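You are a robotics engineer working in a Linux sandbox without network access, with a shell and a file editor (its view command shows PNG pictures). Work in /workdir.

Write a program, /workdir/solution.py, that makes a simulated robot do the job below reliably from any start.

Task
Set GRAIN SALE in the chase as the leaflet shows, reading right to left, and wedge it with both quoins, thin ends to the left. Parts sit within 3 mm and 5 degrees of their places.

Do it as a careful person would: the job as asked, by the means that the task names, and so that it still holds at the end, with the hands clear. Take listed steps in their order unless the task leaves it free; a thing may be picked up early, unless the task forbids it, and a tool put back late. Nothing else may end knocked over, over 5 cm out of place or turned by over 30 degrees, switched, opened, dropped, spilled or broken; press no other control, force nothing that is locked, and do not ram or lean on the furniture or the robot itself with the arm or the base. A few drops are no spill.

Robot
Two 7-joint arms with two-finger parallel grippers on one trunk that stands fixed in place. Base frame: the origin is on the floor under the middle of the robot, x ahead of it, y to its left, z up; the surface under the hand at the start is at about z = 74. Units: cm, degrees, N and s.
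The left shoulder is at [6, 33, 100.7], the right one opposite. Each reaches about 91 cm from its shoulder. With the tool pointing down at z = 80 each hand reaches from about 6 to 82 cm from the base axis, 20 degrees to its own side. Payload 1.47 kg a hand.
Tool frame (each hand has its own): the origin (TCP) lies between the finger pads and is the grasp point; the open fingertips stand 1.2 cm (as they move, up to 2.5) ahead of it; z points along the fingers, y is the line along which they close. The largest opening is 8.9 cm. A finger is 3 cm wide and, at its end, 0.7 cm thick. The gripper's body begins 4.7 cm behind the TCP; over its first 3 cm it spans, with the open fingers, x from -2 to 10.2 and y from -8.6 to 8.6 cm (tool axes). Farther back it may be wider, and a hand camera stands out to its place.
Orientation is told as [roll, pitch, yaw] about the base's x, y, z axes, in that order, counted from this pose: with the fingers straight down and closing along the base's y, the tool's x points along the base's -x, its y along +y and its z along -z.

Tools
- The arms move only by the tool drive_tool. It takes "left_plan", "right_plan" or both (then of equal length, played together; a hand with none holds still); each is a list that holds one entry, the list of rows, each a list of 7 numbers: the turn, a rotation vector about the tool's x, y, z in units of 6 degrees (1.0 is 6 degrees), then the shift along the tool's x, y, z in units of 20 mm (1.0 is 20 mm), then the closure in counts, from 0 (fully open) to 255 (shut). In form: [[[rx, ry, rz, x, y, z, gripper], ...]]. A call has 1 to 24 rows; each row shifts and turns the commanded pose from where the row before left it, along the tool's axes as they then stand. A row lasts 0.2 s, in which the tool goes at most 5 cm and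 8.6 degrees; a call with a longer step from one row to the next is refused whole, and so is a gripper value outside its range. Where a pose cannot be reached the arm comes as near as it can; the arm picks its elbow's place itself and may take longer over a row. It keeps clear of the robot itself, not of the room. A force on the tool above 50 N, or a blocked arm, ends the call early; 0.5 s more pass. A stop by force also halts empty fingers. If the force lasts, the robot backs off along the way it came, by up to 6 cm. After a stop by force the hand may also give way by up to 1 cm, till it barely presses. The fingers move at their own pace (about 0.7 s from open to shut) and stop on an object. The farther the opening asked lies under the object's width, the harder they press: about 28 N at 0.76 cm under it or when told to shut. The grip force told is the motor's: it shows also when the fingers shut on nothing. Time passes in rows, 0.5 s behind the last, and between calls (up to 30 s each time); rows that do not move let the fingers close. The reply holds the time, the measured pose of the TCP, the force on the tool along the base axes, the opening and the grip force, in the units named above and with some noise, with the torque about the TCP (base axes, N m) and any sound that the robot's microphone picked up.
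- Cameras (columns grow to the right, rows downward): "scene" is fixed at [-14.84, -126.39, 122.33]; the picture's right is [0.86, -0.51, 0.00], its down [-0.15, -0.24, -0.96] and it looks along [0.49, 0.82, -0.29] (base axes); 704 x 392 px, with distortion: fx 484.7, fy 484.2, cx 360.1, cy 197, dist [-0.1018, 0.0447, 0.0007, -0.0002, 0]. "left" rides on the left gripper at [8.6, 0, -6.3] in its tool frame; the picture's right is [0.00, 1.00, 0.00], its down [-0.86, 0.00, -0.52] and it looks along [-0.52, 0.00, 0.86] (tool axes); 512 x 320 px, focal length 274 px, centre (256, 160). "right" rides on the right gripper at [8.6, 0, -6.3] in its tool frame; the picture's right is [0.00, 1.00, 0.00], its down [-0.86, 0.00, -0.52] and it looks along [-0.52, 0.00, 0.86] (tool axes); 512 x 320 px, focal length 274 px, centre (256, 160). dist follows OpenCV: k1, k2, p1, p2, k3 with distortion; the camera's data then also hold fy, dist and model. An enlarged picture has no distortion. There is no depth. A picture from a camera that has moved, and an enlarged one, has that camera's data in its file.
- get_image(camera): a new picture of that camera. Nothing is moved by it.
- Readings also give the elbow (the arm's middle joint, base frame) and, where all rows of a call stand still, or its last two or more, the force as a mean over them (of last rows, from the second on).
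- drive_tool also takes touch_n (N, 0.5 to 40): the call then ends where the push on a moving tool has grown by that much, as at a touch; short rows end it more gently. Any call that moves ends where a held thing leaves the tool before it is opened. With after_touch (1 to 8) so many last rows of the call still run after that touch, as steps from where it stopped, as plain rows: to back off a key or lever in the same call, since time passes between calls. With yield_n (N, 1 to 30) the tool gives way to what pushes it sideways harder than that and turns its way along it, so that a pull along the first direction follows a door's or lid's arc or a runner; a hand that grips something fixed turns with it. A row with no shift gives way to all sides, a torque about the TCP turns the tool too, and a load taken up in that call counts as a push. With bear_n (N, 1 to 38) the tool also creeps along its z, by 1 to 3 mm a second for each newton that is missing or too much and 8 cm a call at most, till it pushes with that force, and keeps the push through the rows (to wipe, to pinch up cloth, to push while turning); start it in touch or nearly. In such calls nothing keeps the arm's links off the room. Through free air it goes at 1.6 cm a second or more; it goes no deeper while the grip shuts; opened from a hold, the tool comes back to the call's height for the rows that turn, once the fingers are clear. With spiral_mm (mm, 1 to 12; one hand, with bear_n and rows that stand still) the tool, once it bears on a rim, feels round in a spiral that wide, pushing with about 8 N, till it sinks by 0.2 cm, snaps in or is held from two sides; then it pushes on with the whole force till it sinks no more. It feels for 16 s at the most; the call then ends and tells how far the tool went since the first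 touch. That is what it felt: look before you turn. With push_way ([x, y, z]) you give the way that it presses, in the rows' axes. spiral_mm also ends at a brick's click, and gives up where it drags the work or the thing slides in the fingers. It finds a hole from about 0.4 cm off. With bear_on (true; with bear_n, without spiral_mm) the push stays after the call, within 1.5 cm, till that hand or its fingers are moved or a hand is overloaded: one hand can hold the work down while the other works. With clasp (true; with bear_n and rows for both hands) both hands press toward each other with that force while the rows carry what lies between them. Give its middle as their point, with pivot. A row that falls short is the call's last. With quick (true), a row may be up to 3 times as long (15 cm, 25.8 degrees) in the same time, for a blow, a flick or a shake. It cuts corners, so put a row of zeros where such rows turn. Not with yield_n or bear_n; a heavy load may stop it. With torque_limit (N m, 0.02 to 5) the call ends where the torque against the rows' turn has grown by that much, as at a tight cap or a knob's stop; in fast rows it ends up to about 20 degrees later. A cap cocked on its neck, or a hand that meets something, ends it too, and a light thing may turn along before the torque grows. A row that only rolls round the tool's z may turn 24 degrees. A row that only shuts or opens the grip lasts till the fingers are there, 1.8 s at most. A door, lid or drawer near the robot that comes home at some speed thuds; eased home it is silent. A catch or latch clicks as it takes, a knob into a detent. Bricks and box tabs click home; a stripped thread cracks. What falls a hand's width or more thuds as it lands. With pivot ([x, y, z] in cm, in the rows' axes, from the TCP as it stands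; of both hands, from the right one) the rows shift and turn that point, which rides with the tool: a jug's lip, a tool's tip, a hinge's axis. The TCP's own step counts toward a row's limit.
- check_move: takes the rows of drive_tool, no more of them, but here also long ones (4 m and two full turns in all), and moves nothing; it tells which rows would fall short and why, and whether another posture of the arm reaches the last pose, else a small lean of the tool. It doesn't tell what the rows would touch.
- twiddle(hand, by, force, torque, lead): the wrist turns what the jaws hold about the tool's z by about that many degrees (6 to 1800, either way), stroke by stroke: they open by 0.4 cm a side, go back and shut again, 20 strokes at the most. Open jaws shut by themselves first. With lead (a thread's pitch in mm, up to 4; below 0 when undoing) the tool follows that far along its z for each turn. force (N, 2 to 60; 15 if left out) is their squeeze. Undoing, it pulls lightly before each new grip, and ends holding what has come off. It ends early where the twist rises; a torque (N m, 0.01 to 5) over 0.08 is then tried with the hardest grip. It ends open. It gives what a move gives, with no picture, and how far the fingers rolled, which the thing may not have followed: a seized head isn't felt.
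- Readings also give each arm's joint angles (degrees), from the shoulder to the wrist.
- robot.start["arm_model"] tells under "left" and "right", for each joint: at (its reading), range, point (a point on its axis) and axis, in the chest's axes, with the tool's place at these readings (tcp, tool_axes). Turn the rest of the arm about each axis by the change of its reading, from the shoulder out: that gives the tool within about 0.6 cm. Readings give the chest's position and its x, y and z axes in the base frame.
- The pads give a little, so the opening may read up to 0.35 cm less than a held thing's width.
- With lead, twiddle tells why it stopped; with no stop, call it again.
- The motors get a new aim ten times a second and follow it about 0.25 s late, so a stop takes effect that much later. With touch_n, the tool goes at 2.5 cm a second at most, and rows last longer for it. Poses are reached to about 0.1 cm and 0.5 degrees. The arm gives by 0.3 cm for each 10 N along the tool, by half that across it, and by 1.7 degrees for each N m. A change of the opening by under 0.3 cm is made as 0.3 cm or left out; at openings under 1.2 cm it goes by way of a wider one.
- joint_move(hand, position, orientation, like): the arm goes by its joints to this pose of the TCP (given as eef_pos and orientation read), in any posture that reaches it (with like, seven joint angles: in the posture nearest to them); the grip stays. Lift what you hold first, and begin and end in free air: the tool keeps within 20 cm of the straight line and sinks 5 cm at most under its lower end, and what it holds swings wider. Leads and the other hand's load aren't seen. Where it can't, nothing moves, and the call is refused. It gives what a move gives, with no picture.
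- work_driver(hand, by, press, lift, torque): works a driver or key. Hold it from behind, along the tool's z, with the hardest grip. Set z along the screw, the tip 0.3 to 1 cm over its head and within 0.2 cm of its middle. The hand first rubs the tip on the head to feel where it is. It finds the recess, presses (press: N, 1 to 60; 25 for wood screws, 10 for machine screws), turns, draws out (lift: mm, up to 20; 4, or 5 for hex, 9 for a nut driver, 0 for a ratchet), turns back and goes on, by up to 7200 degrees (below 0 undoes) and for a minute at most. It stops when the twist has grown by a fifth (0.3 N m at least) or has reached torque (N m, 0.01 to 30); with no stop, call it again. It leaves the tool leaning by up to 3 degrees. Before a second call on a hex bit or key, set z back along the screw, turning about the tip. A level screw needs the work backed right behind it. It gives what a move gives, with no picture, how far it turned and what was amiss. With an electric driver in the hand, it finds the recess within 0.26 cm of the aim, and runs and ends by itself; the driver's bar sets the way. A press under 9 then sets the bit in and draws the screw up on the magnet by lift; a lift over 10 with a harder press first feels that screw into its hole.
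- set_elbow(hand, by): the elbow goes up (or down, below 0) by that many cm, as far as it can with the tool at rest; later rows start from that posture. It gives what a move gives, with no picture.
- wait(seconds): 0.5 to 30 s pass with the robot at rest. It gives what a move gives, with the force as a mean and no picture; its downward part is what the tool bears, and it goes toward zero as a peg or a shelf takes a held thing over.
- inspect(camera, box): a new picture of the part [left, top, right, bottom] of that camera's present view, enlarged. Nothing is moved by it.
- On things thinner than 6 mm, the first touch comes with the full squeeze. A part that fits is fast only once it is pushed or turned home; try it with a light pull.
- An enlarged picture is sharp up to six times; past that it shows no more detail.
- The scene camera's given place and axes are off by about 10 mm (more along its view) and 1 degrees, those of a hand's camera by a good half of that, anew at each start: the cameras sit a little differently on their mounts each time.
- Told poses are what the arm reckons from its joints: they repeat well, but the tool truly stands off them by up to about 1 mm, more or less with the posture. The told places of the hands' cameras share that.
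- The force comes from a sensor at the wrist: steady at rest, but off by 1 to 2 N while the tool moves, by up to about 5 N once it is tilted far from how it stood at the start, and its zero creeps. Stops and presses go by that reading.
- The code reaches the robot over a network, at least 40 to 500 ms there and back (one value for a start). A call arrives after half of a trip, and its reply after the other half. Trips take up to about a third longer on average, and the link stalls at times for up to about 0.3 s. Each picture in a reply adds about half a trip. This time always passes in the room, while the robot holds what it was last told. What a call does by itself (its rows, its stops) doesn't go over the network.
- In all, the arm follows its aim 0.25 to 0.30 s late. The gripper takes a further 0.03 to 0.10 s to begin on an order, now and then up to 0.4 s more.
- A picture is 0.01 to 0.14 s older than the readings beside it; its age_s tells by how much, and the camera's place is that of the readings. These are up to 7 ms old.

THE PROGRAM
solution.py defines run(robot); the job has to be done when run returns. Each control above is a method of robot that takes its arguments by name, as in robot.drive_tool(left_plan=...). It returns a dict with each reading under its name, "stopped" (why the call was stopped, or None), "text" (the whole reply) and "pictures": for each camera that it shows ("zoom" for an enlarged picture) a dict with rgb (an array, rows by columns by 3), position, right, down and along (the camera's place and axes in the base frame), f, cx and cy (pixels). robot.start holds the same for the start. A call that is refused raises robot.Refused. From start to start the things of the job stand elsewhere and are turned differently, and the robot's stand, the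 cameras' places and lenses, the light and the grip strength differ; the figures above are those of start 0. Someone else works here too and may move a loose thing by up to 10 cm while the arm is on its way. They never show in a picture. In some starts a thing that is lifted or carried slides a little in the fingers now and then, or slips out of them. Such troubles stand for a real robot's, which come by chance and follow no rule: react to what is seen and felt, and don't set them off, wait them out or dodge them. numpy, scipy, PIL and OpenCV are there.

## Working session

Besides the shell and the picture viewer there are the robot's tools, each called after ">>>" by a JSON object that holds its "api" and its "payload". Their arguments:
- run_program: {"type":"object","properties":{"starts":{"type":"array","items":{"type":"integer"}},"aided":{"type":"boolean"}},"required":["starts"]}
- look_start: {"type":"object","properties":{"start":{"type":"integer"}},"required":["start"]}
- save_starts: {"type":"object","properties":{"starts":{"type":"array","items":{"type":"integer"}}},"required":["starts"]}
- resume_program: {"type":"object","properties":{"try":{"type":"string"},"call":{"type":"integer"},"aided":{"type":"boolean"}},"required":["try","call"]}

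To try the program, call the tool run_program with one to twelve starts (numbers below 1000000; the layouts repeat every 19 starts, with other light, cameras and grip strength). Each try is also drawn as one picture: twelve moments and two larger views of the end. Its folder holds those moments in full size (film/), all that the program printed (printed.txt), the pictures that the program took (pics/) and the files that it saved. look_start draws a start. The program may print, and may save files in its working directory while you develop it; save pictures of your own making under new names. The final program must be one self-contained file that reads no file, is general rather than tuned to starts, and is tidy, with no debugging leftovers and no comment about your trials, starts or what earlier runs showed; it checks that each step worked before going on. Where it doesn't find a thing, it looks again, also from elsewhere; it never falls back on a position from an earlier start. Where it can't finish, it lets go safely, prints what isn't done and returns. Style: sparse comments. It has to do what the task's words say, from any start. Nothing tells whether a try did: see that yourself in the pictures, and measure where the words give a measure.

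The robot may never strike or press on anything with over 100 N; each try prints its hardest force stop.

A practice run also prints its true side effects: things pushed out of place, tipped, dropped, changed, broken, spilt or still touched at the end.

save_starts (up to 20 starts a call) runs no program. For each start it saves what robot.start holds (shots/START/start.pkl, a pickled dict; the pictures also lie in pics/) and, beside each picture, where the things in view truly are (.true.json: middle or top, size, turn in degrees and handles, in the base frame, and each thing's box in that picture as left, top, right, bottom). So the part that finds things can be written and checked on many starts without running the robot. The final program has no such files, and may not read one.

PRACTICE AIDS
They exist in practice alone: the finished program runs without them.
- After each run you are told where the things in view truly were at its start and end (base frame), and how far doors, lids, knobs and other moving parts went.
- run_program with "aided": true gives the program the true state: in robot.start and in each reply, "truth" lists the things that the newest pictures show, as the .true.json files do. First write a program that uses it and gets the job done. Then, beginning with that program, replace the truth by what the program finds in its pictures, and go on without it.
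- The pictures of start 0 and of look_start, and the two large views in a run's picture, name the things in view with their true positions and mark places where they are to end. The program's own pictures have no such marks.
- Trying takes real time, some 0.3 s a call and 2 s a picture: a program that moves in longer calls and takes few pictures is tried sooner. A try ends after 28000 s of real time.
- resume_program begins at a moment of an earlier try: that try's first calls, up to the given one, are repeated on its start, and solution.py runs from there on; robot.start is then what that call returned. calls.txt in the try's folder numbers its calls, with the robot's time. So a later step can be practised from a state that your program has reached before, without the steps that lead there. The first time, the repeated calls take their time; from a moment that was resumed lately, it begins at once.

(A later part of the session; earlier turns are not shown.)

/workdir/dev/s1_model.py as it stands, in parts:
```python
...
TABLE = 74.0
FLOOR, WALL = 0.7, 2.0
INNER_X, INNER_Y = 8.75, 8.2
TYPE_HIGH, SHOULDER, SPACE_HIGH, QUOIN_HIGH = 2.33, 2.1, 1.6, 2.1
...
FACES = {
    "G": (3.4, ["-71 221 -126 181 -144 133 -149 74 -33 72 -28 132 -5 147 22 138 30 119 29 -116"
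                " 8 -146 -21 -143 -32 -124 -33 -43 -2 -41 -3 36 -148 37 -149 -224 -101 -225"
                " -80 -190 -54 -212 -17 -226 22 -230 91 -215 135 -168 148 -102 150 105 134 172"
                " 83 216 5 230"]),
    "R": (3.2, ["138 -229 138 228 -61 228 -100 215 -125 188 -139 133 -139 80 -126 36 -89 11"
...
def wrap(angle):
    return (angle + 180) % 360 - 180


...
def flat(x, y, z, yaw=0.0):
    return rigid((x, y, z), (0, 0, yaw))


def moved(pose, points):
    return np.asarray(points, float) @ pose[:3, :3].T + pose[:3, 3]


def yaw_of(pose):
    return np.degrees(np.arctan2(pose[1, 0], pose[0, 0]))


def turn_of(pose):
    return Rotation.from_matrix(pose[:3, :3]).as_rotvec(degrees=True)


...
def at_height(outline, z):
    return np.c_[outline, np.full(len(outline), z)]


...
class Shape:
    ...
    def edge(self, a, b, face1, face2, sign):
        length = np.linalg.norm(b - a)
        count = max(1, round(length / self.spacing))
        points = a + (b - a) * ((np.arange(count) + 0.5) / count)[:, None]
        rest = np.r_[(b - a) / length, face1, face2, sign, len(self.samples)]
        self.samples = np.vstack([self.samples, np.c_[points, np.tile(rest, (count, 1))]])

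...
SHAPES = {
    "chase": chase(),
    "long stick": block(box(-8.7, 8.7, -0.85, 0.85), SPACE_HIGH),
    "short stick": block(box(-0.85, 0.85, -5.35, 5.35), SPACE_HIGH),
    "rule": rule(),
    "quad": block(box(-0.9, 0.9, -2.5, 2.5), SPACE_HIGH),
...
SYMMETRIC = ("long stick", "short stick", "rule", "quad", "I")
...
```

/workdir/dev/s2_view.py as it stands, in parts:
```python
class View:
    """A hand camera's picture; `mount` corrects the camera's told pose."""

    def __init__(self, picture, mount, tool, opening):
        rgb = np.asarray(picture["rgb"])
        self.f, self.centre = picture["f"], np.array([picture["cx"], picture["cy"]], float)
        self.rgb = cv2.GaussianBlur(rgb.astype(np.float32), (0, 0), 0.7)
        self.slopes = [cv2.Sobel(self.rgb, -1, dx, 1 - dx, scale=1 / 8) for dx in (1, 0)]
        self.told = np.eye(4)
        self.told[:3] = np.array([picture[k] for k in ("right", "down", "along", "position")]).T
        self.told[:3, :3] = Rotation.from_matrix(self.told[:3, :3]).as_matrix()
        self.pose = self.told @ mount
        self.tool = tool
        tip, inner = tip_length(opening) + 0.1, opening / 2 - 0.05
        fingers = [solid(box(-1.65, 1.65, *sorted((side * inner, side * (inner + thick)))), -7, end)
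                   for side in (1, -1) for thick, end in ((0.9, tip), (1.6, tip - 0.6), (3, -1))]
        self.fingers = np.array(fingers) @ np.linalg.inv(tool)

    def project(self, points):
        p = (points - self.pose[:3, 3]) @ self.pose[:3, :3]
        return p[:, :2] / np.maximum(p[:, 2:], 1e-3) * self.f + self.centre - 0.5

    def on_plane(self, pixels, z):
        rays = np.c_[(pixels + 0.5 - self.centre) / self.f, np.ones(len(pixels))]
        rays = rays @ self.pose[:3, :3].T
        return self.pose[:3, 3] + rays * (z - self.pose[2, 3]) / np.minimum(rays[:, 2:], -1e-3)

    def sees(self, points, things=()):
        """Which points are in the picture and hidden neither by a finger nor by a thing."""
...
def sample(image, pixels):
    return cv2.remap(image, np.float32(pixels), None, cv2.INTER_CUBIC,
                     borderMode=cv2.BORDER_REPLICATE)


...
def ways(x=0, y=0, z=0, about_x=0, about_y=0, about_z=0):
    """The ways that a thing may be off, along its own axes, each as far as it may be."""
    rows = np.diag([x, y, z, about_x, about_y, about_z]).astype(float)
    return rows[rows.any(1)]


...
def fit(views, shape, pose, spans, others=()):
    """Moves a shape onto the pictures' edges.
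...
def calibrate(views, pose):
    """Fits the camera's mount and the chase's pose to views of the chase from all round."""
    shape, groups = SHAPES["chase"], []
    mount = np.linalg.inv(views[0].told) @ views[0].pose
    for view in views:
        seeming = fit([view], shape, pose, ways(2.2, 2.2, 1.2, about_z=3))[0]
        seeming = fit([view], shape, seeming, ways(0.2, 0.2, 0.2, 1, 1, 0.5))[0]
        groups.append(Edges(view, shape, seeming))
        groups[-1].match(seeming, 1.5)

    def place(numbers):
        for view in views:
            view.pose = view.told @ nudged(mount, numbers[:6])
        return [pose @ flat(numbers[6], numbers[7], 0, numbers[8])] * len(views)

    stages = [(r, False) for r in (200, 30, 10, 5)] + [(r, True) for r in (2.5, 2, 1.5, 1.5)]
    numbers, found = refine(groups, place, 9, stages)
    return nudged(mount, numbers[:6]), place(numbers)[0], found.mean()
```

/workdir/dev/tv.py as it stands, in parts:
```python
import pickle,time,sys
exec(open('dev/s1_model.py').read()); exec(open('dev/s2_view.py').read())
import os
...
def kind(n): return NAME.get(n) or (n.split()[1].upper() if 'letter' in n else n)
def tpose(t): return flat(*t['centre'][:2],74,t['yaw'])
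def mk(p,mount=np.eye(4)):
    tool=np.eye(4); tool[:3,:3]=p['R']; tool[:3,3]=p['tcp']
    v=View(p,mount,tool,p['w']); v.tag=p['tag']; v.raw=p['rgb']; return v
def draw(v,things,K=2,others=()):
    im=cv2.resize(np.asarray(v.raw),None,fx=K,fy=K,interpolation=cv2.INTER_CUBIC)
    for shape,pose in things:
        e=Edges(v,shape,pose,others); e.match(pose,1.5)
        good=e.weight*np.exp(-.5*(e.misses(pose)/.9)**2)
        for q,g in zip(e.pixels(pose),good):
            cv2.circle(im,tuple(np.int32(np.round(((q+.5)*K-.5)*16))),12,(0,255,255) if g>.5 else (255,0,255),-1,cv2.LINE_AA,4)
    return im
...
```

View /tmp/a.png

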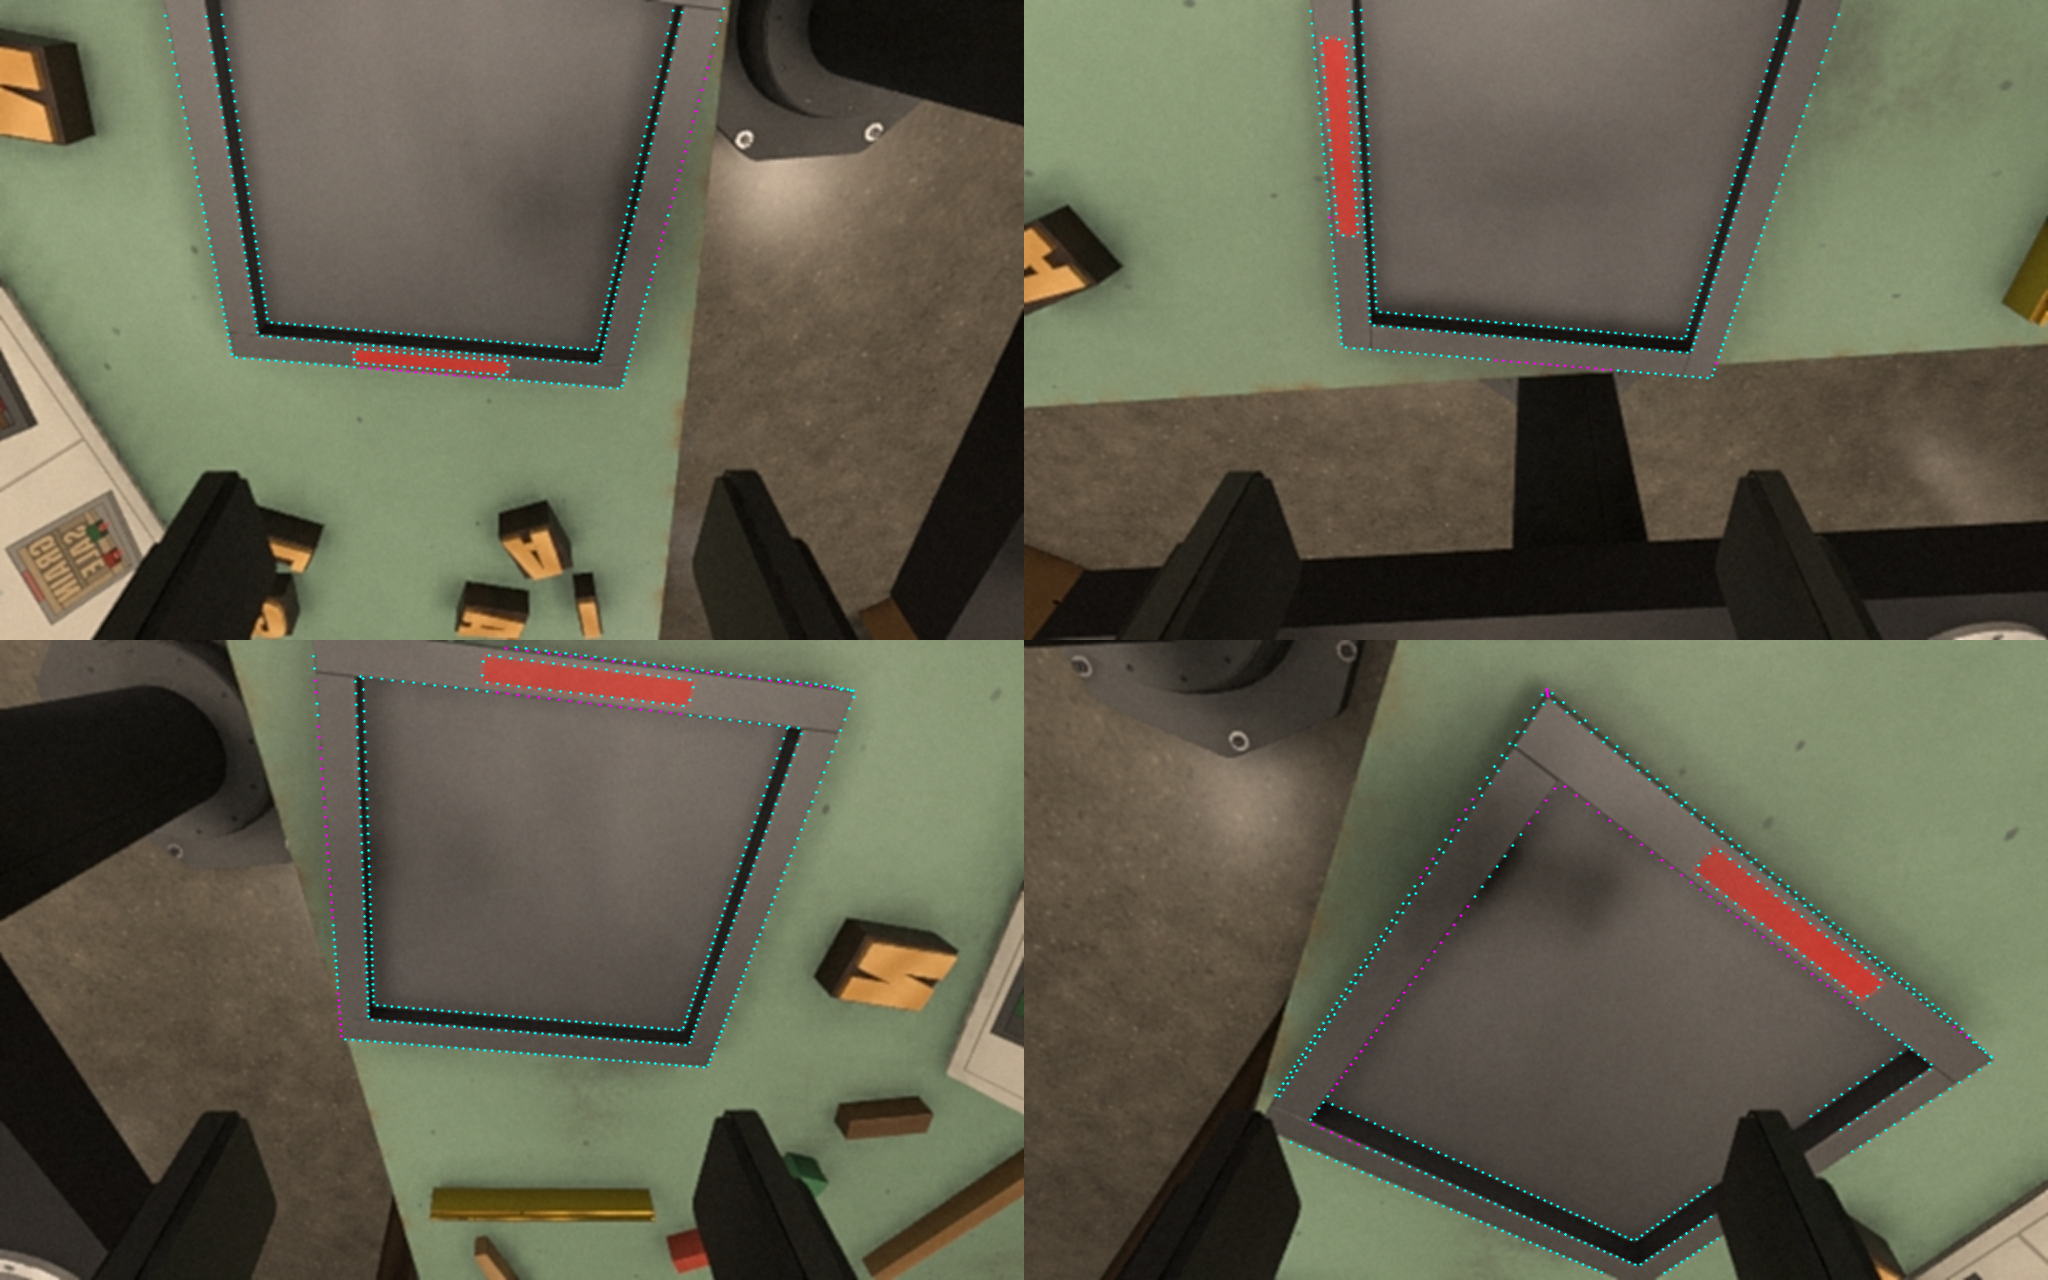

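```bash
cd /workdir; python3 - <<'E'
s=open('dev/s2_view.py').read()
s=s.replace('''    """A hand camera's picture; `mount` corrects the camera's told pose."""''','''    """A hand camera's picture; `mount` is the camera's pose in the tool frame."""''')
a=s.index('        self.told = np.eye(4)'); b=s.index('        tip, inner =')
s=s[:a]+'        self.tool, self.pose = tool, tool @ mount\n'+s[b:]
s=s.replace('np.linalg.inv(views[0].told) @ views[0].pose','np.linalg.inv(views[0].tool) @ views[0].pose').replace('view.told @ nudged','view.tool @ nudged')
open('dev/s2_view.py','w').write(s)
s=open('dev/tv.py').read()
s=s.replace("def mk(p,mount=np.eye(4)):","NOM=np.eye(4); NOM[:3]=np.array([[0,1,0],[-.856,0,-.517],[-.517,0,.856],[8.6,0,-6.28]]).T; NOM[:3,:3]=Rotation.from_matrix(NOM[:3,:3]).as_matrix()\ndef mk(p,mount=NOM):")
s+="\nnp.set_printoptions(precision=3,suppress=True,linewidth=170)\n"
open('dev/tv.py','w').write(s)
E
cat > dev/t1.py <<'E'
exec(open('dev/tv.py').read())
M={}
rng=np.random.default_rng(0)
for s in (0,1,15,17):
    L,T=pickle.load(open(f'runs/007_start{s}/log.pkl','rb'))
    for hand in('left','right'):
        V=[mk(p) for p in L if p['hand']==hand and p['tag'] in('cal','survey')]
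        V=[v for v in V if v.sees(moved(tpose(T[0]),SHAPES['chase'].samples[:,:3])).mean()>.5]
        mount,pose,q=calibrate(V,tpose(T[0])@flat(*rng.uniform(-.7,.7,2),0,rng.uniform(-1,1)))
        d=np.linalg.inv(NOM)@mount
        print(s,hand,'mount',d[:3,3],turn_of(d),'chase err',pose[:2,3]-T[0]['centre'][:2],round(wrap(yaw_of(pose)-T[0]['yaw']),2),round(q,2))
        r=[fit([v],SHAPES['chase'],pose,ways(.3,.3,about_z=1)) for v in V]
        print('      ',np.array([np.linalg.norm(p[:2,3]-pose[:2,3]) for p,_,_ in r]),np.array([wrap(yaw_of(p)-yaw_of(pose)) for p,_,_ in r]),np.array([q for _,q,_ in r]))
        M[s,hand]=mount
        if (s,hand)==(15,'left'): continue
        out=[]
        for p in L:
            if p['hand']!=hand: continue
            c=[t for t in T if t['name']==p['tag']]
            if not c: continue
            t=min(c,key=lambda t:np.linalg.norm(np.array(t['centre'][:2])-p['tcp'][:2]))
            v=mk(p,mount); k=kind(t['name'])
            g,q,n=fit([v],SHAPES[k],tpose(t)@flat(*rng.uniform(-.5,.5,2),0,rng.uniform(-4,4)),ways(.8,.8,about_z=6))
            out.append(f"{k[:5]} {g[0,3]-t['centre'][0]:.2f} {g[1,3]-t['centre'][1]:.2f} {wrap(yaw_of(g)-t['yaw']):.1f} q{q:.2f};")
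        print('      ',*out)
pickle.dump(M,open('dev/mounts.pkl','wb'))
E
python3 dev/t1.py
```

```text
0 left mount [-0.171  0.544  0.579] [ 0.558  0.091 -0.246] chase err [0.021 0.021] 1.11 0.8
       [0.043 0.027 0.011 0.028 0.019 0.016] [-0.085 -0.074  0.018  0.128  0.005 -0.021] [0.776 0.829 0.858 0.873 0.864 0.729]
       short -0.04 0.04 0.9 q0.90; G 0.03 -0.03 0.9 q0.78; R 0.02 -0.10 1.0 q0.86; A 0.22 -0.07 0.5 q0.92; I 0.01 -0.18 0.6 q0.72; N 0.01 -0.29 0.5 q0.77; A 0.20 -0.10 1.0 q0.87; L 0.19 -0.02 0.5 q0.83; E 0.23 0.07 0.1 q0.85;
0 right mount [-0.662  0.389 -0.077] [-0.726  0.349  0.215] chase err [-0.005 -0.02 ] 0.31 0.83
       [0.026 0.026 0.019 0.042 0.032 0.044 0.036] [-0.134 -0.055  0.096  0.018 -0.038 -0.052  0.064] [0.831 0.834 0.853 0.904 0.893 0.886 0.725]
       long  0.03 0.04 -0.3 q0.93; rule 0.35 -0.02 -0.0 q0.80; quad -0.02 -0.10 -0.2 q0.94; S -0.01 -0.01 -0.6 q0.87; quad 0.00 0.02 -0.8 q0.49; foot  0.12 0.07 -0.1 q0.98;
1 left mount [-0.117  0.388 -1.165] [-0.024  0.139  0.199] chase err [ 0.021 -0.039] -0.18 0.83
       [0.023 0.021 0.015 0.007 0.006 0.011] [-0.078 -0.029  0.104 -0.041 -0.091  0.049] [0.818 0.861 0.919 0.829 0.792 0.806]
       short 0.06 -0.08 0.3 q0.95; G -0.03 -0.14 0.4 q0.85; R 0.06 0.01 0.7 q0.93; A -0.04 -0.05 0.3 q0.89; I 0.07 -0.11 -0.1 q0.89; N -0.01 -0.08 -0.1 q0.82; S 0.02 -0.10 0.6 q0.91; A 0.04 -0.05 0.2 q0.83; L 0.14 -0.05 -0.3 q0.81; E -0.01 -0.04 0.4 q0.91;
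1 right mount [0.085 0.14  0.403] [-0.299  0.079 -0.695] chase err [-0.006  0.033] -0.39 0.85
       [0.01  0.064 0.02  0.019 0.073 0.012] [ 0.088  0.156 -0.094 -0.065 -0.024 -0.004] [0.814 0.865 0.899 0.947 0.878 0.812]
       long  -0.00 -0.04 0.5 q0.88; rule 0.16 0.06 0.4 q0.72; quad 0.03 -0.05 0.3 q0.89; quad 0.07 -0.05 -0.1 q0.92; foot  -0.05 -0.05 0.1 q0.92;Traceback (most recent call last):
  File "/workdir/dev/t1.py", line 9, in <module>
    mount,pose,q=calibrate(V,tpose(T[0])@flat(*rng.uniform(-.7,.7,2),0,rng.uniform(-1,1)))
                 ~~~~~~~~~^^^^^^^^^^^^^^^^^^^^^^^^^^^^^^^^^^^^^^^^^^^^^^^^^^^^^^^^^^^^^^^^
  File "<string>", line 168, in calibrate
IndexError: list index out of range
```

```bash
cd /workdir; sed -i "s/        V=\[mk(p) for p in L if p\['hand'\]==hand and p\['tag'\] in('cal','survey')\]/        if (s,hand)==(15,'left'): continue\n&/" dev/t1.py; python3 dev/t1.py | tail -9
cat > dev/t2.py <<'E'
exec(open('dev/tv.py').read())
import json
M=pickle.load(open('dev/mounts.pkl','rb'))
rows={}
for (s,hand),mount in M.items():
    L,T=pickle.load(open(f'runs/007_start{s}/log.pkl','rb'))
    for p in L:
        if p['hand']!=hand or p['tag'].startswith('top'): continue
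        v=mk(p,mount); rgb=v.rgb
        g=(rgb[...,1]>rgb[...,0]*1.06)&(rgb[...,1]>rgb[...,2]*1.05)&(rgb[...,1]>60)
        tab=np.median(rgb[g],0); rows.setdefault('table',[]).append(tab)
        for t in T:
            k=kind(t['name']); sh=SHAPES[k]; P=tpose(t)
            if k=='chase': pts={'chase':[[0,0,.7],[5,5,.7],[-5,3,.7],[9.5,0,2]],'mark':[[-2,8.95,2],[0,8.95,2],[2,8.95,2]]}
            elif k in FACES:
                if k!='I': continue
                pts={'glyph':[[0,y,2.33] for y in(-1,0,1)]}
            else:
                pts={k:[[*(sh.outline.mean(0)+d),sh.height] for d in ([[-4,0],[0,0],[4,.2]] if sh.size[0]>10 else [[0,-1],[0,0],[0,1]])]}
            for n,q in pts.items():
                q=moved(P,q)
                if v.sees(q).all(): rows.setdefault(n,[]).append(np.median(sample(rgb,v.project(q)[None])[0],0)/tab)
for k,r in rows.items():
    r=np.array(r); f=np.c_[np.log(r[:,1]),np.log(r[:,0]/r[:,1]),np.log(r[:,2]/r[:,1])]
    print(f'{k:12s}',len(r),'logG',np.percentile(f[:,0],[2,50,98]),'R/G',np.percentile(f[:,1],[2,50,98]),'B/G',np.percentile(f[:,2],[2,50,98]))
E
python3 dev/t2.py
```

```text
15 right mount [ 0.293  0.207 -0.141] [ 0.588 -0.268  0.046] chase err [ 0.082 -0.126] -0.59 0.78
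       [0.044 0.046 0.022 0.011 0.027] [ 0.106 -0.004  0.187 -0.015  0.006] [0.813 0.809 0.881 0.819 0.609]
       long  -0.05 -0.13 0.0 q0.79; rule -0.04 -0.13 -0.3 q0.81; quad 0.15 -0.07 0.1 q0.95; foot  0.10 -0.11 -0.4 q0.87;
17 left mount [ 0.491 -0.692 -0.351] [-0.542  0.369  0.055] chase err [-0.029 -0.006] -0.37 0.82
       [0.048 0.01  0.057 0.002 0.013 0.023] [ 0.002 -0.056 -0.044  0.015  0.001  0.013] [0.742 0.872 0.854 0.914 0.828 0.79 ]
       short -0.06 -0.03 -0.4 q0.84; G -0.03 0.03 0.6 q0.73; R -0.03 -0.03 -0.3 q0.73; A -0.00 0.02 0.1 q0.85; I -0.01 -0.02 0.1 q0.76; S 0.03 -0.07 1.6 q0.78; A -0.03 -0.07 -0.4 q0.86; L -0.02 0.04 0.3 q0.80; E -0.01 0.01 -0.1 q0.78;
17 right mount [ 0.221 -0.234 -0.707] [ 0.403 -0.134  0.757] chase err [ 0.075 -0.068] -0.93 0.81
       [0.019 0.069 0.021 0.007 0.036 0.007] [-0.128  0.063  0.013  0.106 -0.082 -0.023] [0.783 0.787 0.858 0.899 0.798 0.757]
       long  0.06 -0.16 -0.5 q0.87; rule 0.25 -0.04 -0.8 q0.84; N 0.09 -0.11 0.2 q0.82; quad -0.00 -0.07 -0.5 q0.93; quad 0.00 -0.05 -0.6 q0.87; foot  0.02 -0.09 -0.8 q0.93;
table        123 logG [4.785 5.003 5.22 ] R/G [-0.221 -0.151 -0.094] B/G [-0.272 -0.197 -0.147]
short stick  21 logG [-0.48  -0.289 -0.128] R/G [0.378 0.436 0.464] B/G [-0.301 -0.261 -0.144]
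glyph        15 logG [-0.227 -0.022  0.098] R/G [0.409 0.47  0.524] B/G [-0.465 -0.405 -0.232]
mark         32 logG [-0.925 -0.731 -0.56 ] R/G [1.049 1.217 1.344] B/G [0.035 0.065 0.099]
chase        24 logG [-0.384 -0.317 -0.147] R/G [0.155 0.174 0.195] B/G [0.137 0.158 0.178]
foot stick   23 logG [-0.133  0.01   0.105] R/G [0.339 0.357 0.408] B/G [-0.256 -0.199 -0.15 ]
rule         19 logG [-0.401 -0.119  0.33 ] R/G [0.189 0.378 0.439] B/G [-0.873 -0.62  -0.224]
long stick   14 logG [-0.47  -0.332 -0.054] R/G [0.366 0.417 0.451] B/G [-0.291 -0.234 -0.15 ]
quad         43 logG [-0.81  -0.627 -0.208] R/G [0.269 0.379 0.46 ] B/G [-0.202 -0.09   0.043]
```

```bash
cd /workdir; cat > dev/s3_find.py <<'E'
class Colours:
    """A view's colours, counted from the green of the table so that a colour cast drops out."""

    def __init__(self, view):
        log = np.log(view.rgb + 4)
        red, blue = log[..., 0] - log[..., 1], log[..., 2] - log[..., 1]
        lit = view.rgb.max(2) > 45
        table = lit & (red + blue < -0.15) & (red < 0.02)
        if table.sum() > 500:
            counts, reds, blues = np.histogram2d(red[table], blue[table], 40, [[-0.6, 0.2]] * 2)
            i, j = np.unravel_index(cv2.blur(counts, (3, 3)).argmax(), counts.shape)
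            table &= np.hypot(red - reds[i], blue - blues[j]) < 0.07
        if table.sum() > 500:
            red, blue = red - np.median(red[table]), blue - np.median(blue[table])
            light = log[..., 1] - np.median(log[..., 1][table])
        else:
            red, blue, light = red + 0.15, blue + 0.19, log[..., 1] - np.log(150)
        self.table = lit & (np.hypot(red, blue) < 0.09)
        self.grey = (np.hypot(red - 0.17, blue - 0.15) < 0.09) & (light > -1.0)
        self.white = (np.hypot(red - 0.2, blue - 0.11) < 0.11) & (light > 0.0)
        self.red = lit & (red > 0.75)
        self.green = (red < -0.11) & (light > -1.6)
        self.warm = lit & (red - blue > 0.22) & (red > 0.14) & ~self.red
        self.face = self.warm & (light > -0.55)


def blobs(mask):
    mask = cv2.morphologyEx(np.uint8(mask), cv2.MORPH_OPEN, np.ones((2, 2)), anchor=(1, 1))
    contours = cv2.findContours(mask, cv2.RETR_EXTERNAL, cv2.CHAIN_APPROX_NONE)[0]
    return [contour[:, 0] - 0.5 for contour in contours if len(contour) > 12]


def extent(view, blob, z):
    """Middle and direction (as a pose), length and width of a blob that lies at height z."""
    points = view.on_plane(blob, z)[:, :2]
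    middle, (length, width), yaw = cv2.minAreaRect(np.float32(points))
    if width > length:
        length, width, yaw = width, length, yaw + 90
    return flat(*middle, z, yaw), length, width


def cover(view, points):
    """The mask of the convex hull of some points."""
    mask = np.zeros(view.rgb.shape[:2], np.uint8)
    pixels = np.int32(np.rint(view.project(points)).clip(-20000, 20000))
    return cv2.fillConvexPoly(mask, cv2.convexHull(pixels), 1) > 0


def share(view, mask, points):
    """The share of the visible points that lie in a mask."""
    columns, rows = np.int32(np.rint(view.project(points[view.sees(points)]))).T
    return mask[rows, columns].mean() if len(rows) else 0.0


def grid(xs, ys, z):
    return at_height(np.reshape(np.meshgrid(xs, ys), (2, -1)).T, z)


def face_match(view, name, pose):
    """Correlation between a letter's face and the picture, at the best small shift."""
    half = np.array([round(FACES[name][0] * 5), 25])
    model = np.zeros(2 * half[::-1] * 4 + 4, np.uint8)
    cv2.fillPoly(model, [np.int32(np.rint((part * 10 + half) * 4 + 1.5))
                         for part in SHAPES[name].face], 255)
    model = cv2.resize(np.float32(model), None, fx=0.25, fy=0.25, interpolation=cv2.INTER_AREA)
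    xs, ys = [np.arange(-n - 3, n + 4) / 10 for n in half]
    pixels = view.project(moved(pose, grid(xs, ys, TYPE_HIGH))).reshape(len(ys), len(xs), 2)
    seen = sample(view.rgb, pixels) @ np.float32((2, 0, -1))
    model = cv2.GaussianBlur(model, (0, 0), 0.8)
    return float(cv2.matchTemplate(seen, model, cv2.TM_CCOEFF_NORMED).max())


def colour_match(view, colours, name, pose):
    """How well a part's top has its colour, and a margin round the part has not."""
    shape = SHAPES[name]
    mask = {"red quoin": colours.red, "green quoin": colours.green}.get(name, colours.warm)
    inside = cover(view, moved(pose, shape.corners))
    top = cover(view, moved(pose, shape.corners[4:]))
    margin = cover(view, moved(pose, shape.corners + 0.6 * np.sign(shape.corners) * (1, 1, 0)))
    margin &= cv2.dilate(np.uint8(inside), np.ones((5, 5))) == 0
    return mask[top].mean() - mask[margin].sum() / max(margin.sum(), 1) if top.any() else 0.0


def judge(view, colours, name, pose, spans, others):
    """Fits a part; the score is near 1 where it is there and wholly in view."""
    pose, found, count = fit([view], SHAPES[name], pose, spans, others)
    looks = face_match(view, name, pose) if name in FACES else colour_match(view, colours, name, pose)
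    in_view = view.sees(moved(pose, SHAPES[name].corners[4:])).mean()
    return (found + looks) / 2 * (0.8 + 0.2 * in_view) * min(1.0, count / 30), pose


def find_parts(view, names, level=TABLE, skip=None, others=()):
    """Upright parts in a view, as (score, name, pose), leaving out the pixels in `skip`."""
    colours = Colours(view)
    keep = True if skip is None else ~skip
    seeds = []
    for blob in blobs(colours.face & keep):
        middle, length, width = extent(view, blob, level + TYPE_HIGH)
        if 3.8 < length < 6.2 and 0.6 < width < 4.8:
            poses = [middle @ flat(0, 0, -TYPE_HIGH, yaw + more)
                     for yaw in (90, -90) for more in (-7, 0, 7)]
            tries = [(face_match(view, name, pose), name, pose) for name in FACES for pose in poses
                     if abs(FACES[name][0] - 0.3 - width) < 1.1]
            tries = sorted(tries, key=lambda entry: -entry[0])[:3]
            if tries and tries[0][0] > 0.55 and tries[0][1] in names:
                seeds.append([entry[1:] for entry in tries if entry[0] > tries[0][0] - 0.08])
    kinds = ((colours.red, ["red quoin"]), (colours.green, ["green quoin"]),
             (colours.warm, ["long stick", "short stick", "foot stick", "rule", "quad"]))
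    for mask, group in kinds:
        for blob in blobs(mask & keep) if set(group) & set(names) else ():
            middle, length, width = extent(view, blob, level + 1.2)
            tries = []
            for name in group:
                x, y = SHAPES[name].size
                if -0.9 < length - max(x, y) < 2.6 and -1.0 < width - min(x, y) < 2.6:
                    yaws = [0] if name in SYMMETRIC else [0, 180]
                    yaws += [90 + yaw for yaw in yaws] if length - width < 1 else []
                    tries += [(name, middle @ flat(0, 0, -1.2, yaw + 90 * (y > x))) for yaw in yaws]
            seeds.append(tries)
    parts = []
    for tries in filter(None, seeds):
        results = []
        for name, pose in tries:
            spans = ways(0.7, 0.7, about_z=4 if SHAPES[name].size.max() > 6 else 12)
            score, pose = judge(view, colours, name, pose, spans, others)
            results.append((score, name, pose))
        parts.append(max(results, key=lambda entry: entry[0]))
    return [part for part in parts if part[0] > 0.6 and part[1] in names]


def find_chase(views):
    """The chase, by its red mark, or None."""
    best = (0.45, None)
    for view in views:
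        colours = Colours(view)
        for blob in blobs(colours.red):
            middle, length, width = extent(view, blob, TABLE + WALL)
            for yaw in (0, 180) if 7 < length < 9.2 and width < 1.8 else ():
                pose = middle @ flat(0, 0, -WALL, yaw) @ flat(0, -INNER_Y - 0.75, 0)
                floor = moved(pose, grid(range(-6, 7, 2), range(-6, 7, 2), FLOOR))
                if share(view, colours.table, floor) < 0.15:
                    pose, found, count = fit([view], SHAPES["chase"], pose, ways(1, 1, 1.2, about_z=4))
                    pose[2, 3] = TABLE
                    best = max(best, (found * min(1, count / 450), pose), key=lambda e: e[0])
    return best[1]


class Bench:
    """A map of the table top, and the leaflet that leans back on it."""

    XS, YS = np.arange(15, 110, 0.5), np.arange(-85, 85, 0.5)
    LEAN, HEIGHT = np.tan(np.radians(28)), 28

    def __init__(self, views):
        points = grid(self.XS, self.YS, TABLE)
        table, white = np.zeros((2, len(points)), bool)
        for view in views:
            colours, seen = Colours(view), view.sees(points)
            columns, rows = np.int32(np.rint(view.project(points[seen]))).T
            table[seen] |= colours.table[rows, columns]
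            white[seen] |= colours.white[rows, columns]
        table = self.largest(table)
        self.outline = cv2.convexHull(np.float32(points[table, :2]))
        on_table = np.array([self.inset(p) > 1 for p in points[white]], bool)
        white[white] = on_table
        sheet = points[self.largest(white & ~table), :2]
        self.leaflet = None
        if len(sheet) > 100:
            ys = np.unique(sheet[:, 1])
            xs = np.array([sheet[sheet[:, 1] == y, 0].min() for y in ys])
            lines = [(xs - slope * ys, slope) for slope in np.linspace(-0.6, 0.6, 121)]
            offsets, slope = max(lines, key=lambda e: (e[0] < np.percentile(e[0], 5) + 0.6).sum())
            foot = ys[offsets < np.percentile(offsets, 5) + 1.5]
            y = (foot.min() + foot.max()) / 2
            x = np.percentile(offsets, 20) - 0.25 + slope * y
            self.leaflet = flat(x, y, TABLE, -np.degrees(np.arctan(slope)))
            self.half = np.ptp(foot) / 2 * np.hypot(1, slope) + 0.5

    def largest(self, cells):
        image = np.uint8(cells).reshape(len(self.YS), -1)
        image = cv2.morphologyEx(image, cv2.MORPH_OPEN, np.ones((3, 3)))
        labels = cv2.connectedComponents(cv2.dilate(image, np.ones((3, 3))))[1] * image
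        return (labels.ravel() == np.bincount(labels.ravel(), minlength=2)[1:].argmax() + 1)

    def inset(self, point):
        """How far a point lies inside the table's edge."""
        return cv2.pointPolygonTest(self.outline, (float(point[0]), float(point[1])), True)

    def clearance(self, points):
        """The least distance, roughly, from some points to the leaflet."""
        if self.leaflet is None:
            return 50.0
        x, y, z = moved(np.linalg.inv(self.leaflet), points).T
        ahead = (z * self.LEAN - x) / np.hypot(1, self.LEAN)
        return float(np.max([ahead, np.abs(y) - self.half, z - self.HEIGHT], axis=0).min())

    def off_table(self, view):
        """The pixels that show the leaflet or the room."""
        rows, columns = np.indices(view.rgb.shape[:2])[:, ::4, ::4]
        pixels = np.c_[columns.ravel(), rows.ravel()] + 1.5
        points = view.on_plane(pixels, TABLE + 1)
        mask = np.array([self.inset(point) < -0.5 for point in points])
        if self.leaflet is not None:
            eye, ends = (moved(np.linalg.inv(self.leaflet), p)
                         for p in (view.pose[:3, 3], view.on_plane(pixels, TABLE)))
            near, far = eye[2] * self.LEAN - eye[0], -ends[:, 0]
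            hits = eye + (ends - eye) * (near / np.maximum(near - far, 1e-6))[:, None]
            mask |= (far < 0) & (np.abs(hits[:, 1]) < self.half) & (hits[:, 2] < self.HEIGHT)
        mask = np.uint8(mask.reshape(rows.shape))
        return cv2.resize(mask, view.rgb.shape[1::-1], interpolation=cv2.INTER_NEAREST) > 0


E
cat > dev/t3.py <<'E'
exec(open('dev/tv.py').read())
M=pickle.load(open('dev/mounts.pkl','rb'))
names=[k for k in SHAPES if k!='chase']
for s in map(int,sys.argv[1:]):
    L,T=pickle.load(open(f'runs/007_start{s}/log.pkl','rb'))
    P=[p for p in L if p['tag']=='survey' and (s,p['hand']) in M]
    t0=time.time()
    c=find_chase([mk(p) for p in P]); print('chase',c[:2,3]-T[0]['centre'][:2],wrap(yaw_of(c)-T[0]['yaw']),time.time()-t0)
    V=[mk(p,M[s,p['hand']]) for p in P]
    B=Bench(V); print('leaflet',B.leaflet[:2,3],yaw_of(B.leaflet),B.half,time.time()-t0)
    ims=[]
    for v in V:
        t0=time.time()
        skip=B.off_table(v)|cover(v,moved(c,SHAPES['chase'].corners))
        F=find_parts(v,names,skip=skip,others=[(SHAPES['chase'],c)])
        out=[]
        for sc,n,g in F:
            t=min(T,key=lambda t:np.linalg.norm(g[:2,3]-t['centre'][:2]))
            d=np.linalg.norm(g[:2,3]-t['centre'][:2]); a=wrap(yaw_of(g)-t['yaw'])
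            if n in SYMMETRIC: a=wrap(2*a)/2
            out.append(f"{n[:5]} {sc:.2f}"+(f" ({d:.2f},{a:.0f})" if kind(t['name'])==n else f" @{g[0,3]:.1f},{g[1,3]:.1f},{yaw_of(g):.0f}"))
        print(f'  {time.time()-t0:.1f}s',' | '.join(out))
        v.raw=np.uint8(np.where(skip[...,None],v.raw*.6,v.raw))
        ims.append(draw(v,[(SHAPES[n],g) for _,n,g in F],K=1.5))
    sheet(ims)
E
python3 dev/t3.py 0 1 17
```

```text
chase [0.39  0.841] 0.5640371341331161 0.22478985786437988
leaflet [64.626 -8.   ] 1.1457628381751046 21.504199580083977 0.6253540515899658
  0.1s A 0.94 (0.12,1) | E 0.87 (0.13,0) | quad 0.63 @59.9,33.6,165 | quad 0.69 @40.8,32.3,-155
  0.3s A 0.94 (0.25,1) | E 0.88 (0.20,0) | I 0.87 (0.14,1) | A 0.95 (0.22,1) | R 0.92 (0.13,0) | G 0.91 (0.09,1) | quad 0.68 @59.5,34.1,162 | quad 0.76 @39.7,32.0,-155 | quad 0.83 @48.3,25.5,113 | quad 0.68 @64.6,25.2,-131 | quad 0.69 @35.8,20.6,106 | short 0.90 (0.22,1) | quad 0.64 @52.3,8.0,95
  0.3s I 0.85 (0.30,1) | A 0.91 (0.33,1) | G 0.92 (0.13,1) | N 0.89 (0.09,1) | L 0.91 (0.16,0) | S 0.92 (0.22,0) | quad 0.71 @48.3,25.7,115 | quad 0.64 @65.0,26.0,-143 | quad 0.66 @42.9,8.9,89 | short 0.96 (0.36,0) | quad 0.69 @51.8,7.9,91 | quad 0.67 @31.5,4.8,-180 | quad 0.80 @32.7,-10.5,-131
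  0.1s I 0.64 @40.0,-46.9,21 | red q 0.81 @31.0,-40.9,112 | green 0.89 @52.3,-57.5,179 | quad 0.93 (0.06,0) | rule 0.95 (0.01,-0) | quad 0.90 (0.06,0)
  0.2s I 0.67 @72.2,-34.0,86 | S 0.89 (0.02,-1) | red q 0.77 @31.0,-40.9,111 | short 0.62 @46.8,-38.4,-101 | quad 0.87 (0.04,-0) | long  0.95 (0.07,-0) | foot  0.88 (0.08,-0)
  0.3s S 0.93 (0.04,-0) | L 0.87 (4.20,108) | N 0.88 (0.11,-0) | G 0.90 (0.09,1) | short 0.74 @45.3,-24.7,103 | quad 0.73 @32.8,-10.1,-135 | quad 0.67 @43.2,8.7,-87 | quad 0.85 @61.5,9.9,-176
chase [ 0.119 -0.472] -0.023032419473736354 0.17778968811035156
leaflet [78.141 -5.75 ] 0.5729386976834864 21.251037474063796 0.5006811618804932
  0.2s A 0.95 (0.09,1) | R 0.95 (0.09,0) | I 0.88 (0.10,0) | E 0.96 (0.12,1) | I 0.65 @88.9,26.0,-51 | quad 0.67 @77.7,45.4,-148 | quad 0.73 @50.3,42.3,136 | quad 0.76 @80.8,32.5,117 | quad 0.81 @56.2,32.2,109
  0.3s R 0.93 (0.04,0) | E 0.96 (0.04,1) | I 0.93 (0.06,-0) | I 0.75 @88.7,26.1,-53 | S 0.97 (0.06,0) | N 0.93 (0.09,-1) | A 0.96 (0.08,0) | quad 0.65 @50.8,41.5,134 | quad 0.66 @80.8,32.5,110 | quad 0.72 @56.4,33.0,109 | quad 0.69 @69.7,18.9,-128 | quad 0.68 @51.9,18.3,-125 | short 0.95 (0.06,0)
  0.2s S 0.97 (0.10,0) | A 0.97 (0.11,0) | G 0.97 (0.10,0) | quad 0.68 @52.0,18.7,-126 | short 0.93 (0.08,0) | quad 0.63 @44.9,9.1,-95 | quad 0.64 @46.4,0.5,116
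  0.2s red q 0.84 @47.9,-34.1,-165 | green 0.89 @60.5,-42.3,-58 | quad 0.92 (0.15,0) | long  0.98 (0.09,1) | quad 0.92 (0.14,-0)
  0.2s I 0.62 @54.4,-29.4,5 | red q 0.82 @47.8,-34.1,-164 | green 0.94 @60.5,-42.3,-57 | quad 0.84 @67.4,-41.1,-115 | quad 0.88 (0.06,1) | foot  0.89 (0.11,0)
  0.2s G 0.95 (0.05,0) | A 0.94 (0.08,0) | foot  0.99 (0.05,0) | quad 0.64 @46.8,-0.3,109 | quad 0.63 @44.9,10.8,92
chase [-0.105 -0.717] -0.23353507368923943 0.187485933303833
leaflet [75.7  7.5] 1.7183580016554525 21.50944787470627 0.5220670700073242
  0.3s S 0.86 (0.03,1) | R 0.92 (0.06,-0) | E 0.90 (0.08,-0) | A 0.93 (0.08,-0) | I 0.86 (0.05,-1) | G 0.90 (0.08,1) | quad 0.69 @65.4,44.0,-169 | quad 0.66 @55.8,43.4,-159 | short 0.97 (0.06,-0) | quad 0.62 @53.7,34.1,-101 | quad 0.74 @46.4,33.7,-174 | quad 0.61 @69.7,31.7,162
  0.5s R 0.89 (0.02,-1) | E 0.88 (0.06,-1) | A 0.94 (0.06,-0) | I 0.89 (0.02,0) | G 0.90 (0.04,1) | A 0.93 (0.00,-0) | L 0.94 (0.07,-0) | quad 0.64 @65.4,44.0,-167 | short 0.85 (0.06,-0) | quad 0.67 @53.3,33.9,-117 | quad 0.72 @46.3,33.7,-174 | quad 0.63 @69.7,31.6,170 | quad 0.71 @49.8,26.1,-155 | quad 0.73 @66.8,23.7,-121
  0.2s A 0.93 (0.07,-0) | L 0.89 (0.13,1) | N 0.88 (0.11,0) | quad 0.62 @49.2,26.0,-169 | quad 0.61 @66.9,23.8,-123 | quad 0.70 @70.0,-4.0,-109
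  0.2s red q 0.80 @62.7,-30.2,-157 | quad 0.84 (0.21,-1) | foot  0.92 (0.06,-1) | short 0.93 @80.1,-30.6,149
  0.2s I 0.60 @72.8,-17.2,92 | red q 0.81 @62.6,-30.2,-161 | green 0.89 @68.6,-23.1,-113 | quad 0.92 (0.27,-1) | foot  0.98 (0.15,-1) | rule 0.86 (0.07,-1) | long  0.96 (0.34,-0) | quad 0.90 (0.25,0) | quad 0.69 @69.5,-5.9,-106
  0.2s N 0.89 (0.19,-0) | red q 0.78 @62.4,-30.1,18 | green 0.76 @68.3,-23.0,63 | rule 0.90 (0.15,-1) | short 0.82 @83.4,-24.8,150 | quad 0.62 (0.26,1) | quad 0.70 @69.6,-5.6,-103
```

View /tmp/a.png

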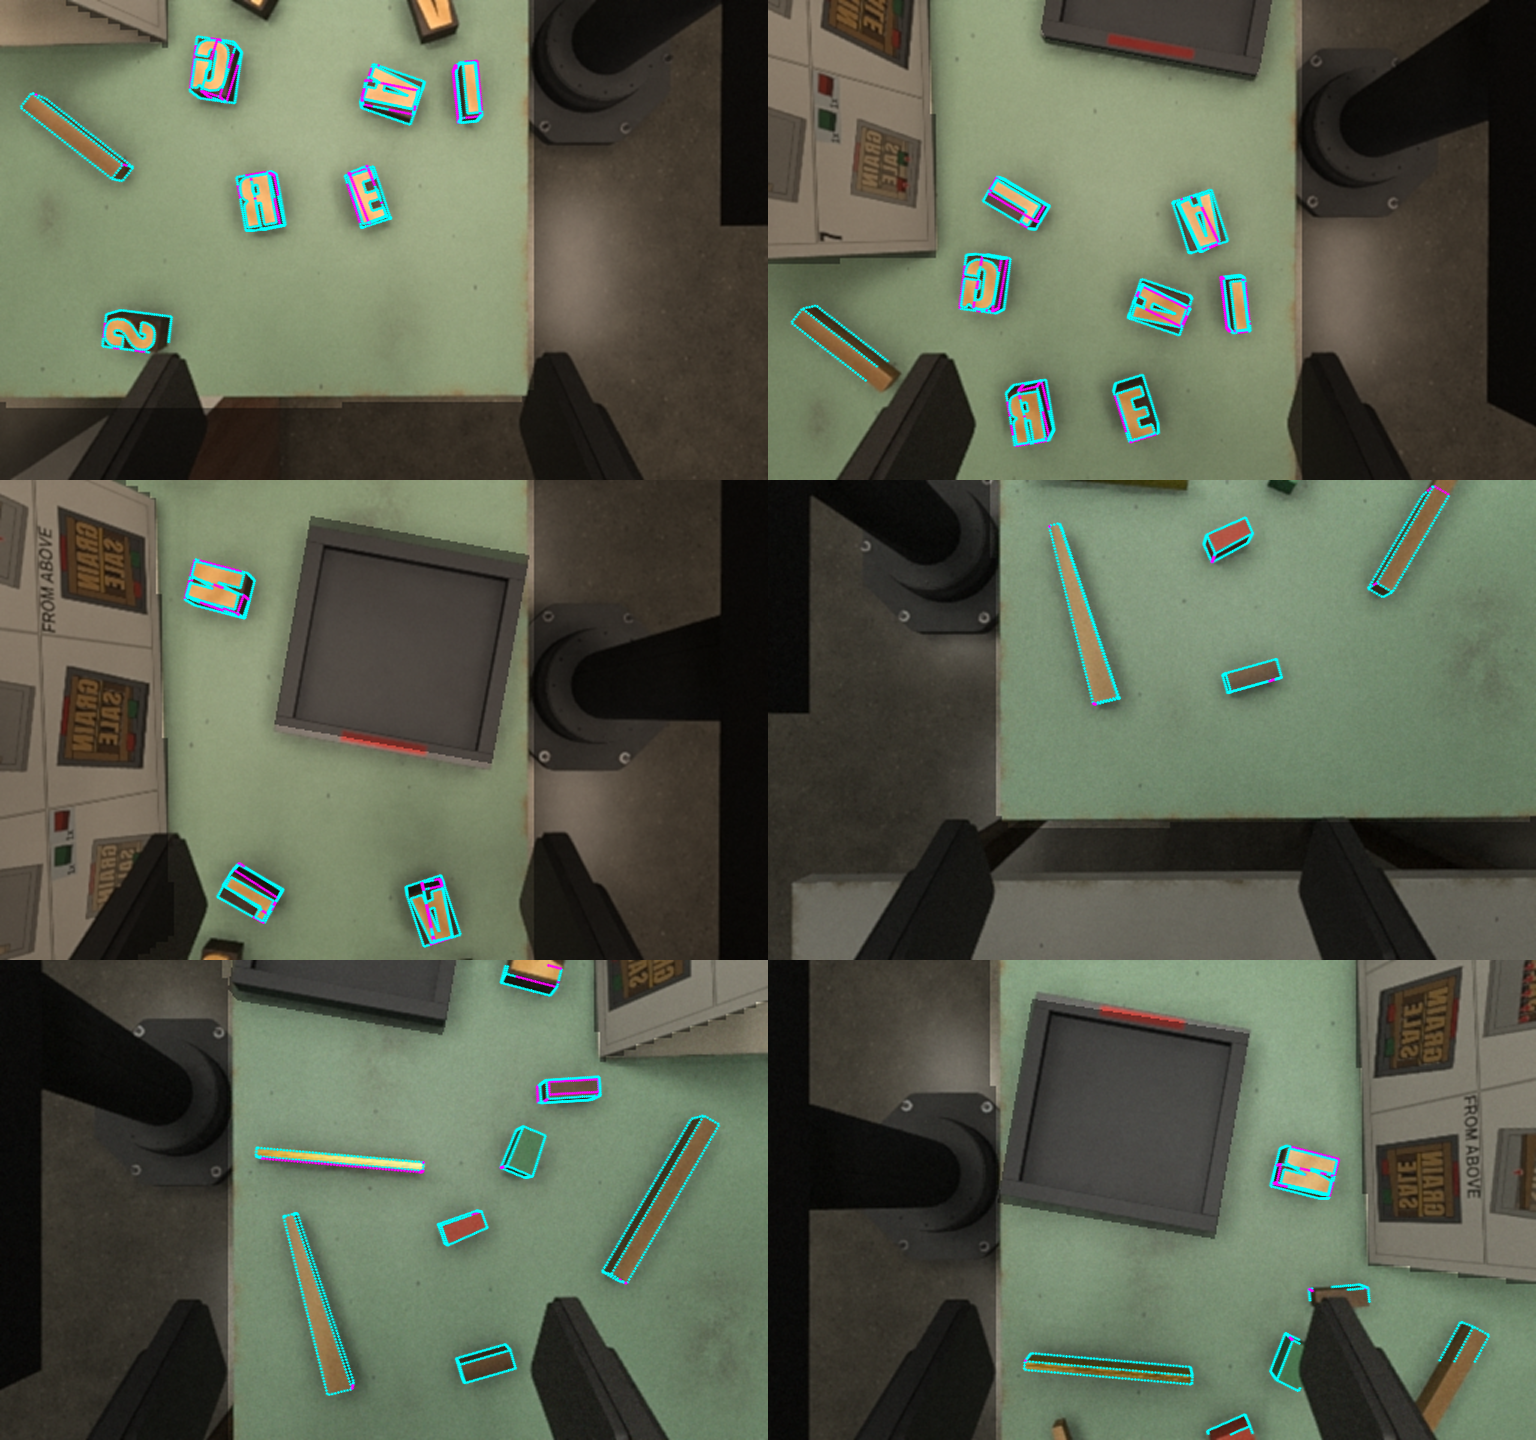

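```bash
cd /workdir; cat > dev/t4.py <<'E'
exec(open('dev/tv.py').read())
M=pickle.load(open('dev/mounts.pkl','rb'))
L,T=pickle.load(open(f'runs/007_start0/log.pkl','rb'))
ims=[]
for idx,n,p0 in (((42,43,44),'red quoin',flat(31,-40.9,74,112)),((45,46,47),'green quoin',flat(52.3,-57.5,74,179)),((51,52,53),'rule',tpose(T[3]))):
    for i in idx:
        v=mk(L[i],M[0,'right']); C=Colours(v)
        r=[judge(v,C,n,p0@flat(0,0,0,a),ways(.7,.7,about_z=8),()) for a in(0,180)]
        print(n,[(round(s,2),g[:2,3],round(yaw_of(g),1)) for s,g in r])
        g=max(r,key=lambda e:e[0])[1]
        im=draw(v,[(SHAPES[n],g)],K=4); c=np.int32(v.project(g[None,:3,3])[0]*4)
        im=np.pad(im,((400,400),(400,400),(0,0)))
        ims.append(im[c[1]+400-200:c[1]+400+160,c[0]+400-250:c[0]+400+250] if n!='rule' else cv2.resize(im[c[1]+400-360:c[1]+400+360,c[0]+400-500:c[0]+400+500],(500,360)))
sheet(ims,3)
E
python3 dev/t4.py
```

```text
red quoin [(np.float64(0.86), array([ 31.019, -40.932]), np.float64(110.7)), (np.float64(0.79), array([ 31.181, -40.858]), np.float64(-65.5))]
red quoin [(np.float64(0.83), array([ 30.946, -40.892]), np.float64(109.6)), (np.float64(0.79), array([ 31.064, -40.808]), np.float64(-73.9))]
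red quoin [(np.float64(0.83), array([ 31.026, -40.891]), np.float64(111.2)), (np.float64(0.75), array([ 31.156, -40.856]), np.float64(-73.9))]
green quoin [(np.float64(0.89), array([ 52.37 , -57.461]), np.float64(177.5)), (np.float64(0.76), array([ 52.37 , -57.391]), np.float64(-3.0))]
green quoin [(np.float64(0.91), array([ 52.331, -57.452]), np.float64(178.4)), (np.float64(0.8), array([ 52.333, -57.273]), np.float64(-2.3))]
green quoin [(np.float64(0.88), array([ 52.376, -57.409]), np.float64(178.1)), (np.float64(0.83), array([ 52.371, -57.247]), np.float64(2.6))]
rule [(np.float64(0.79), array([ 44.33 , -38.232]), np.float64(168.7)), (np.float64(0.79), array([ 44.33 , -38.232]), np.float64(-11.3))]
rule [(np.float64(0.8), array([ 44.258, -38.113]), np.float64(168.9)), (np.float64(0.8), array([ 44.258, -38.113]), np.float64(-11.1))]
rule [(np.float64(0.88), array([ 44.341, -38.207]), np.float64(168.8)), (np.float64(0.88), array([ 44.341, -38.207]), np.float64(-11.2))]
```

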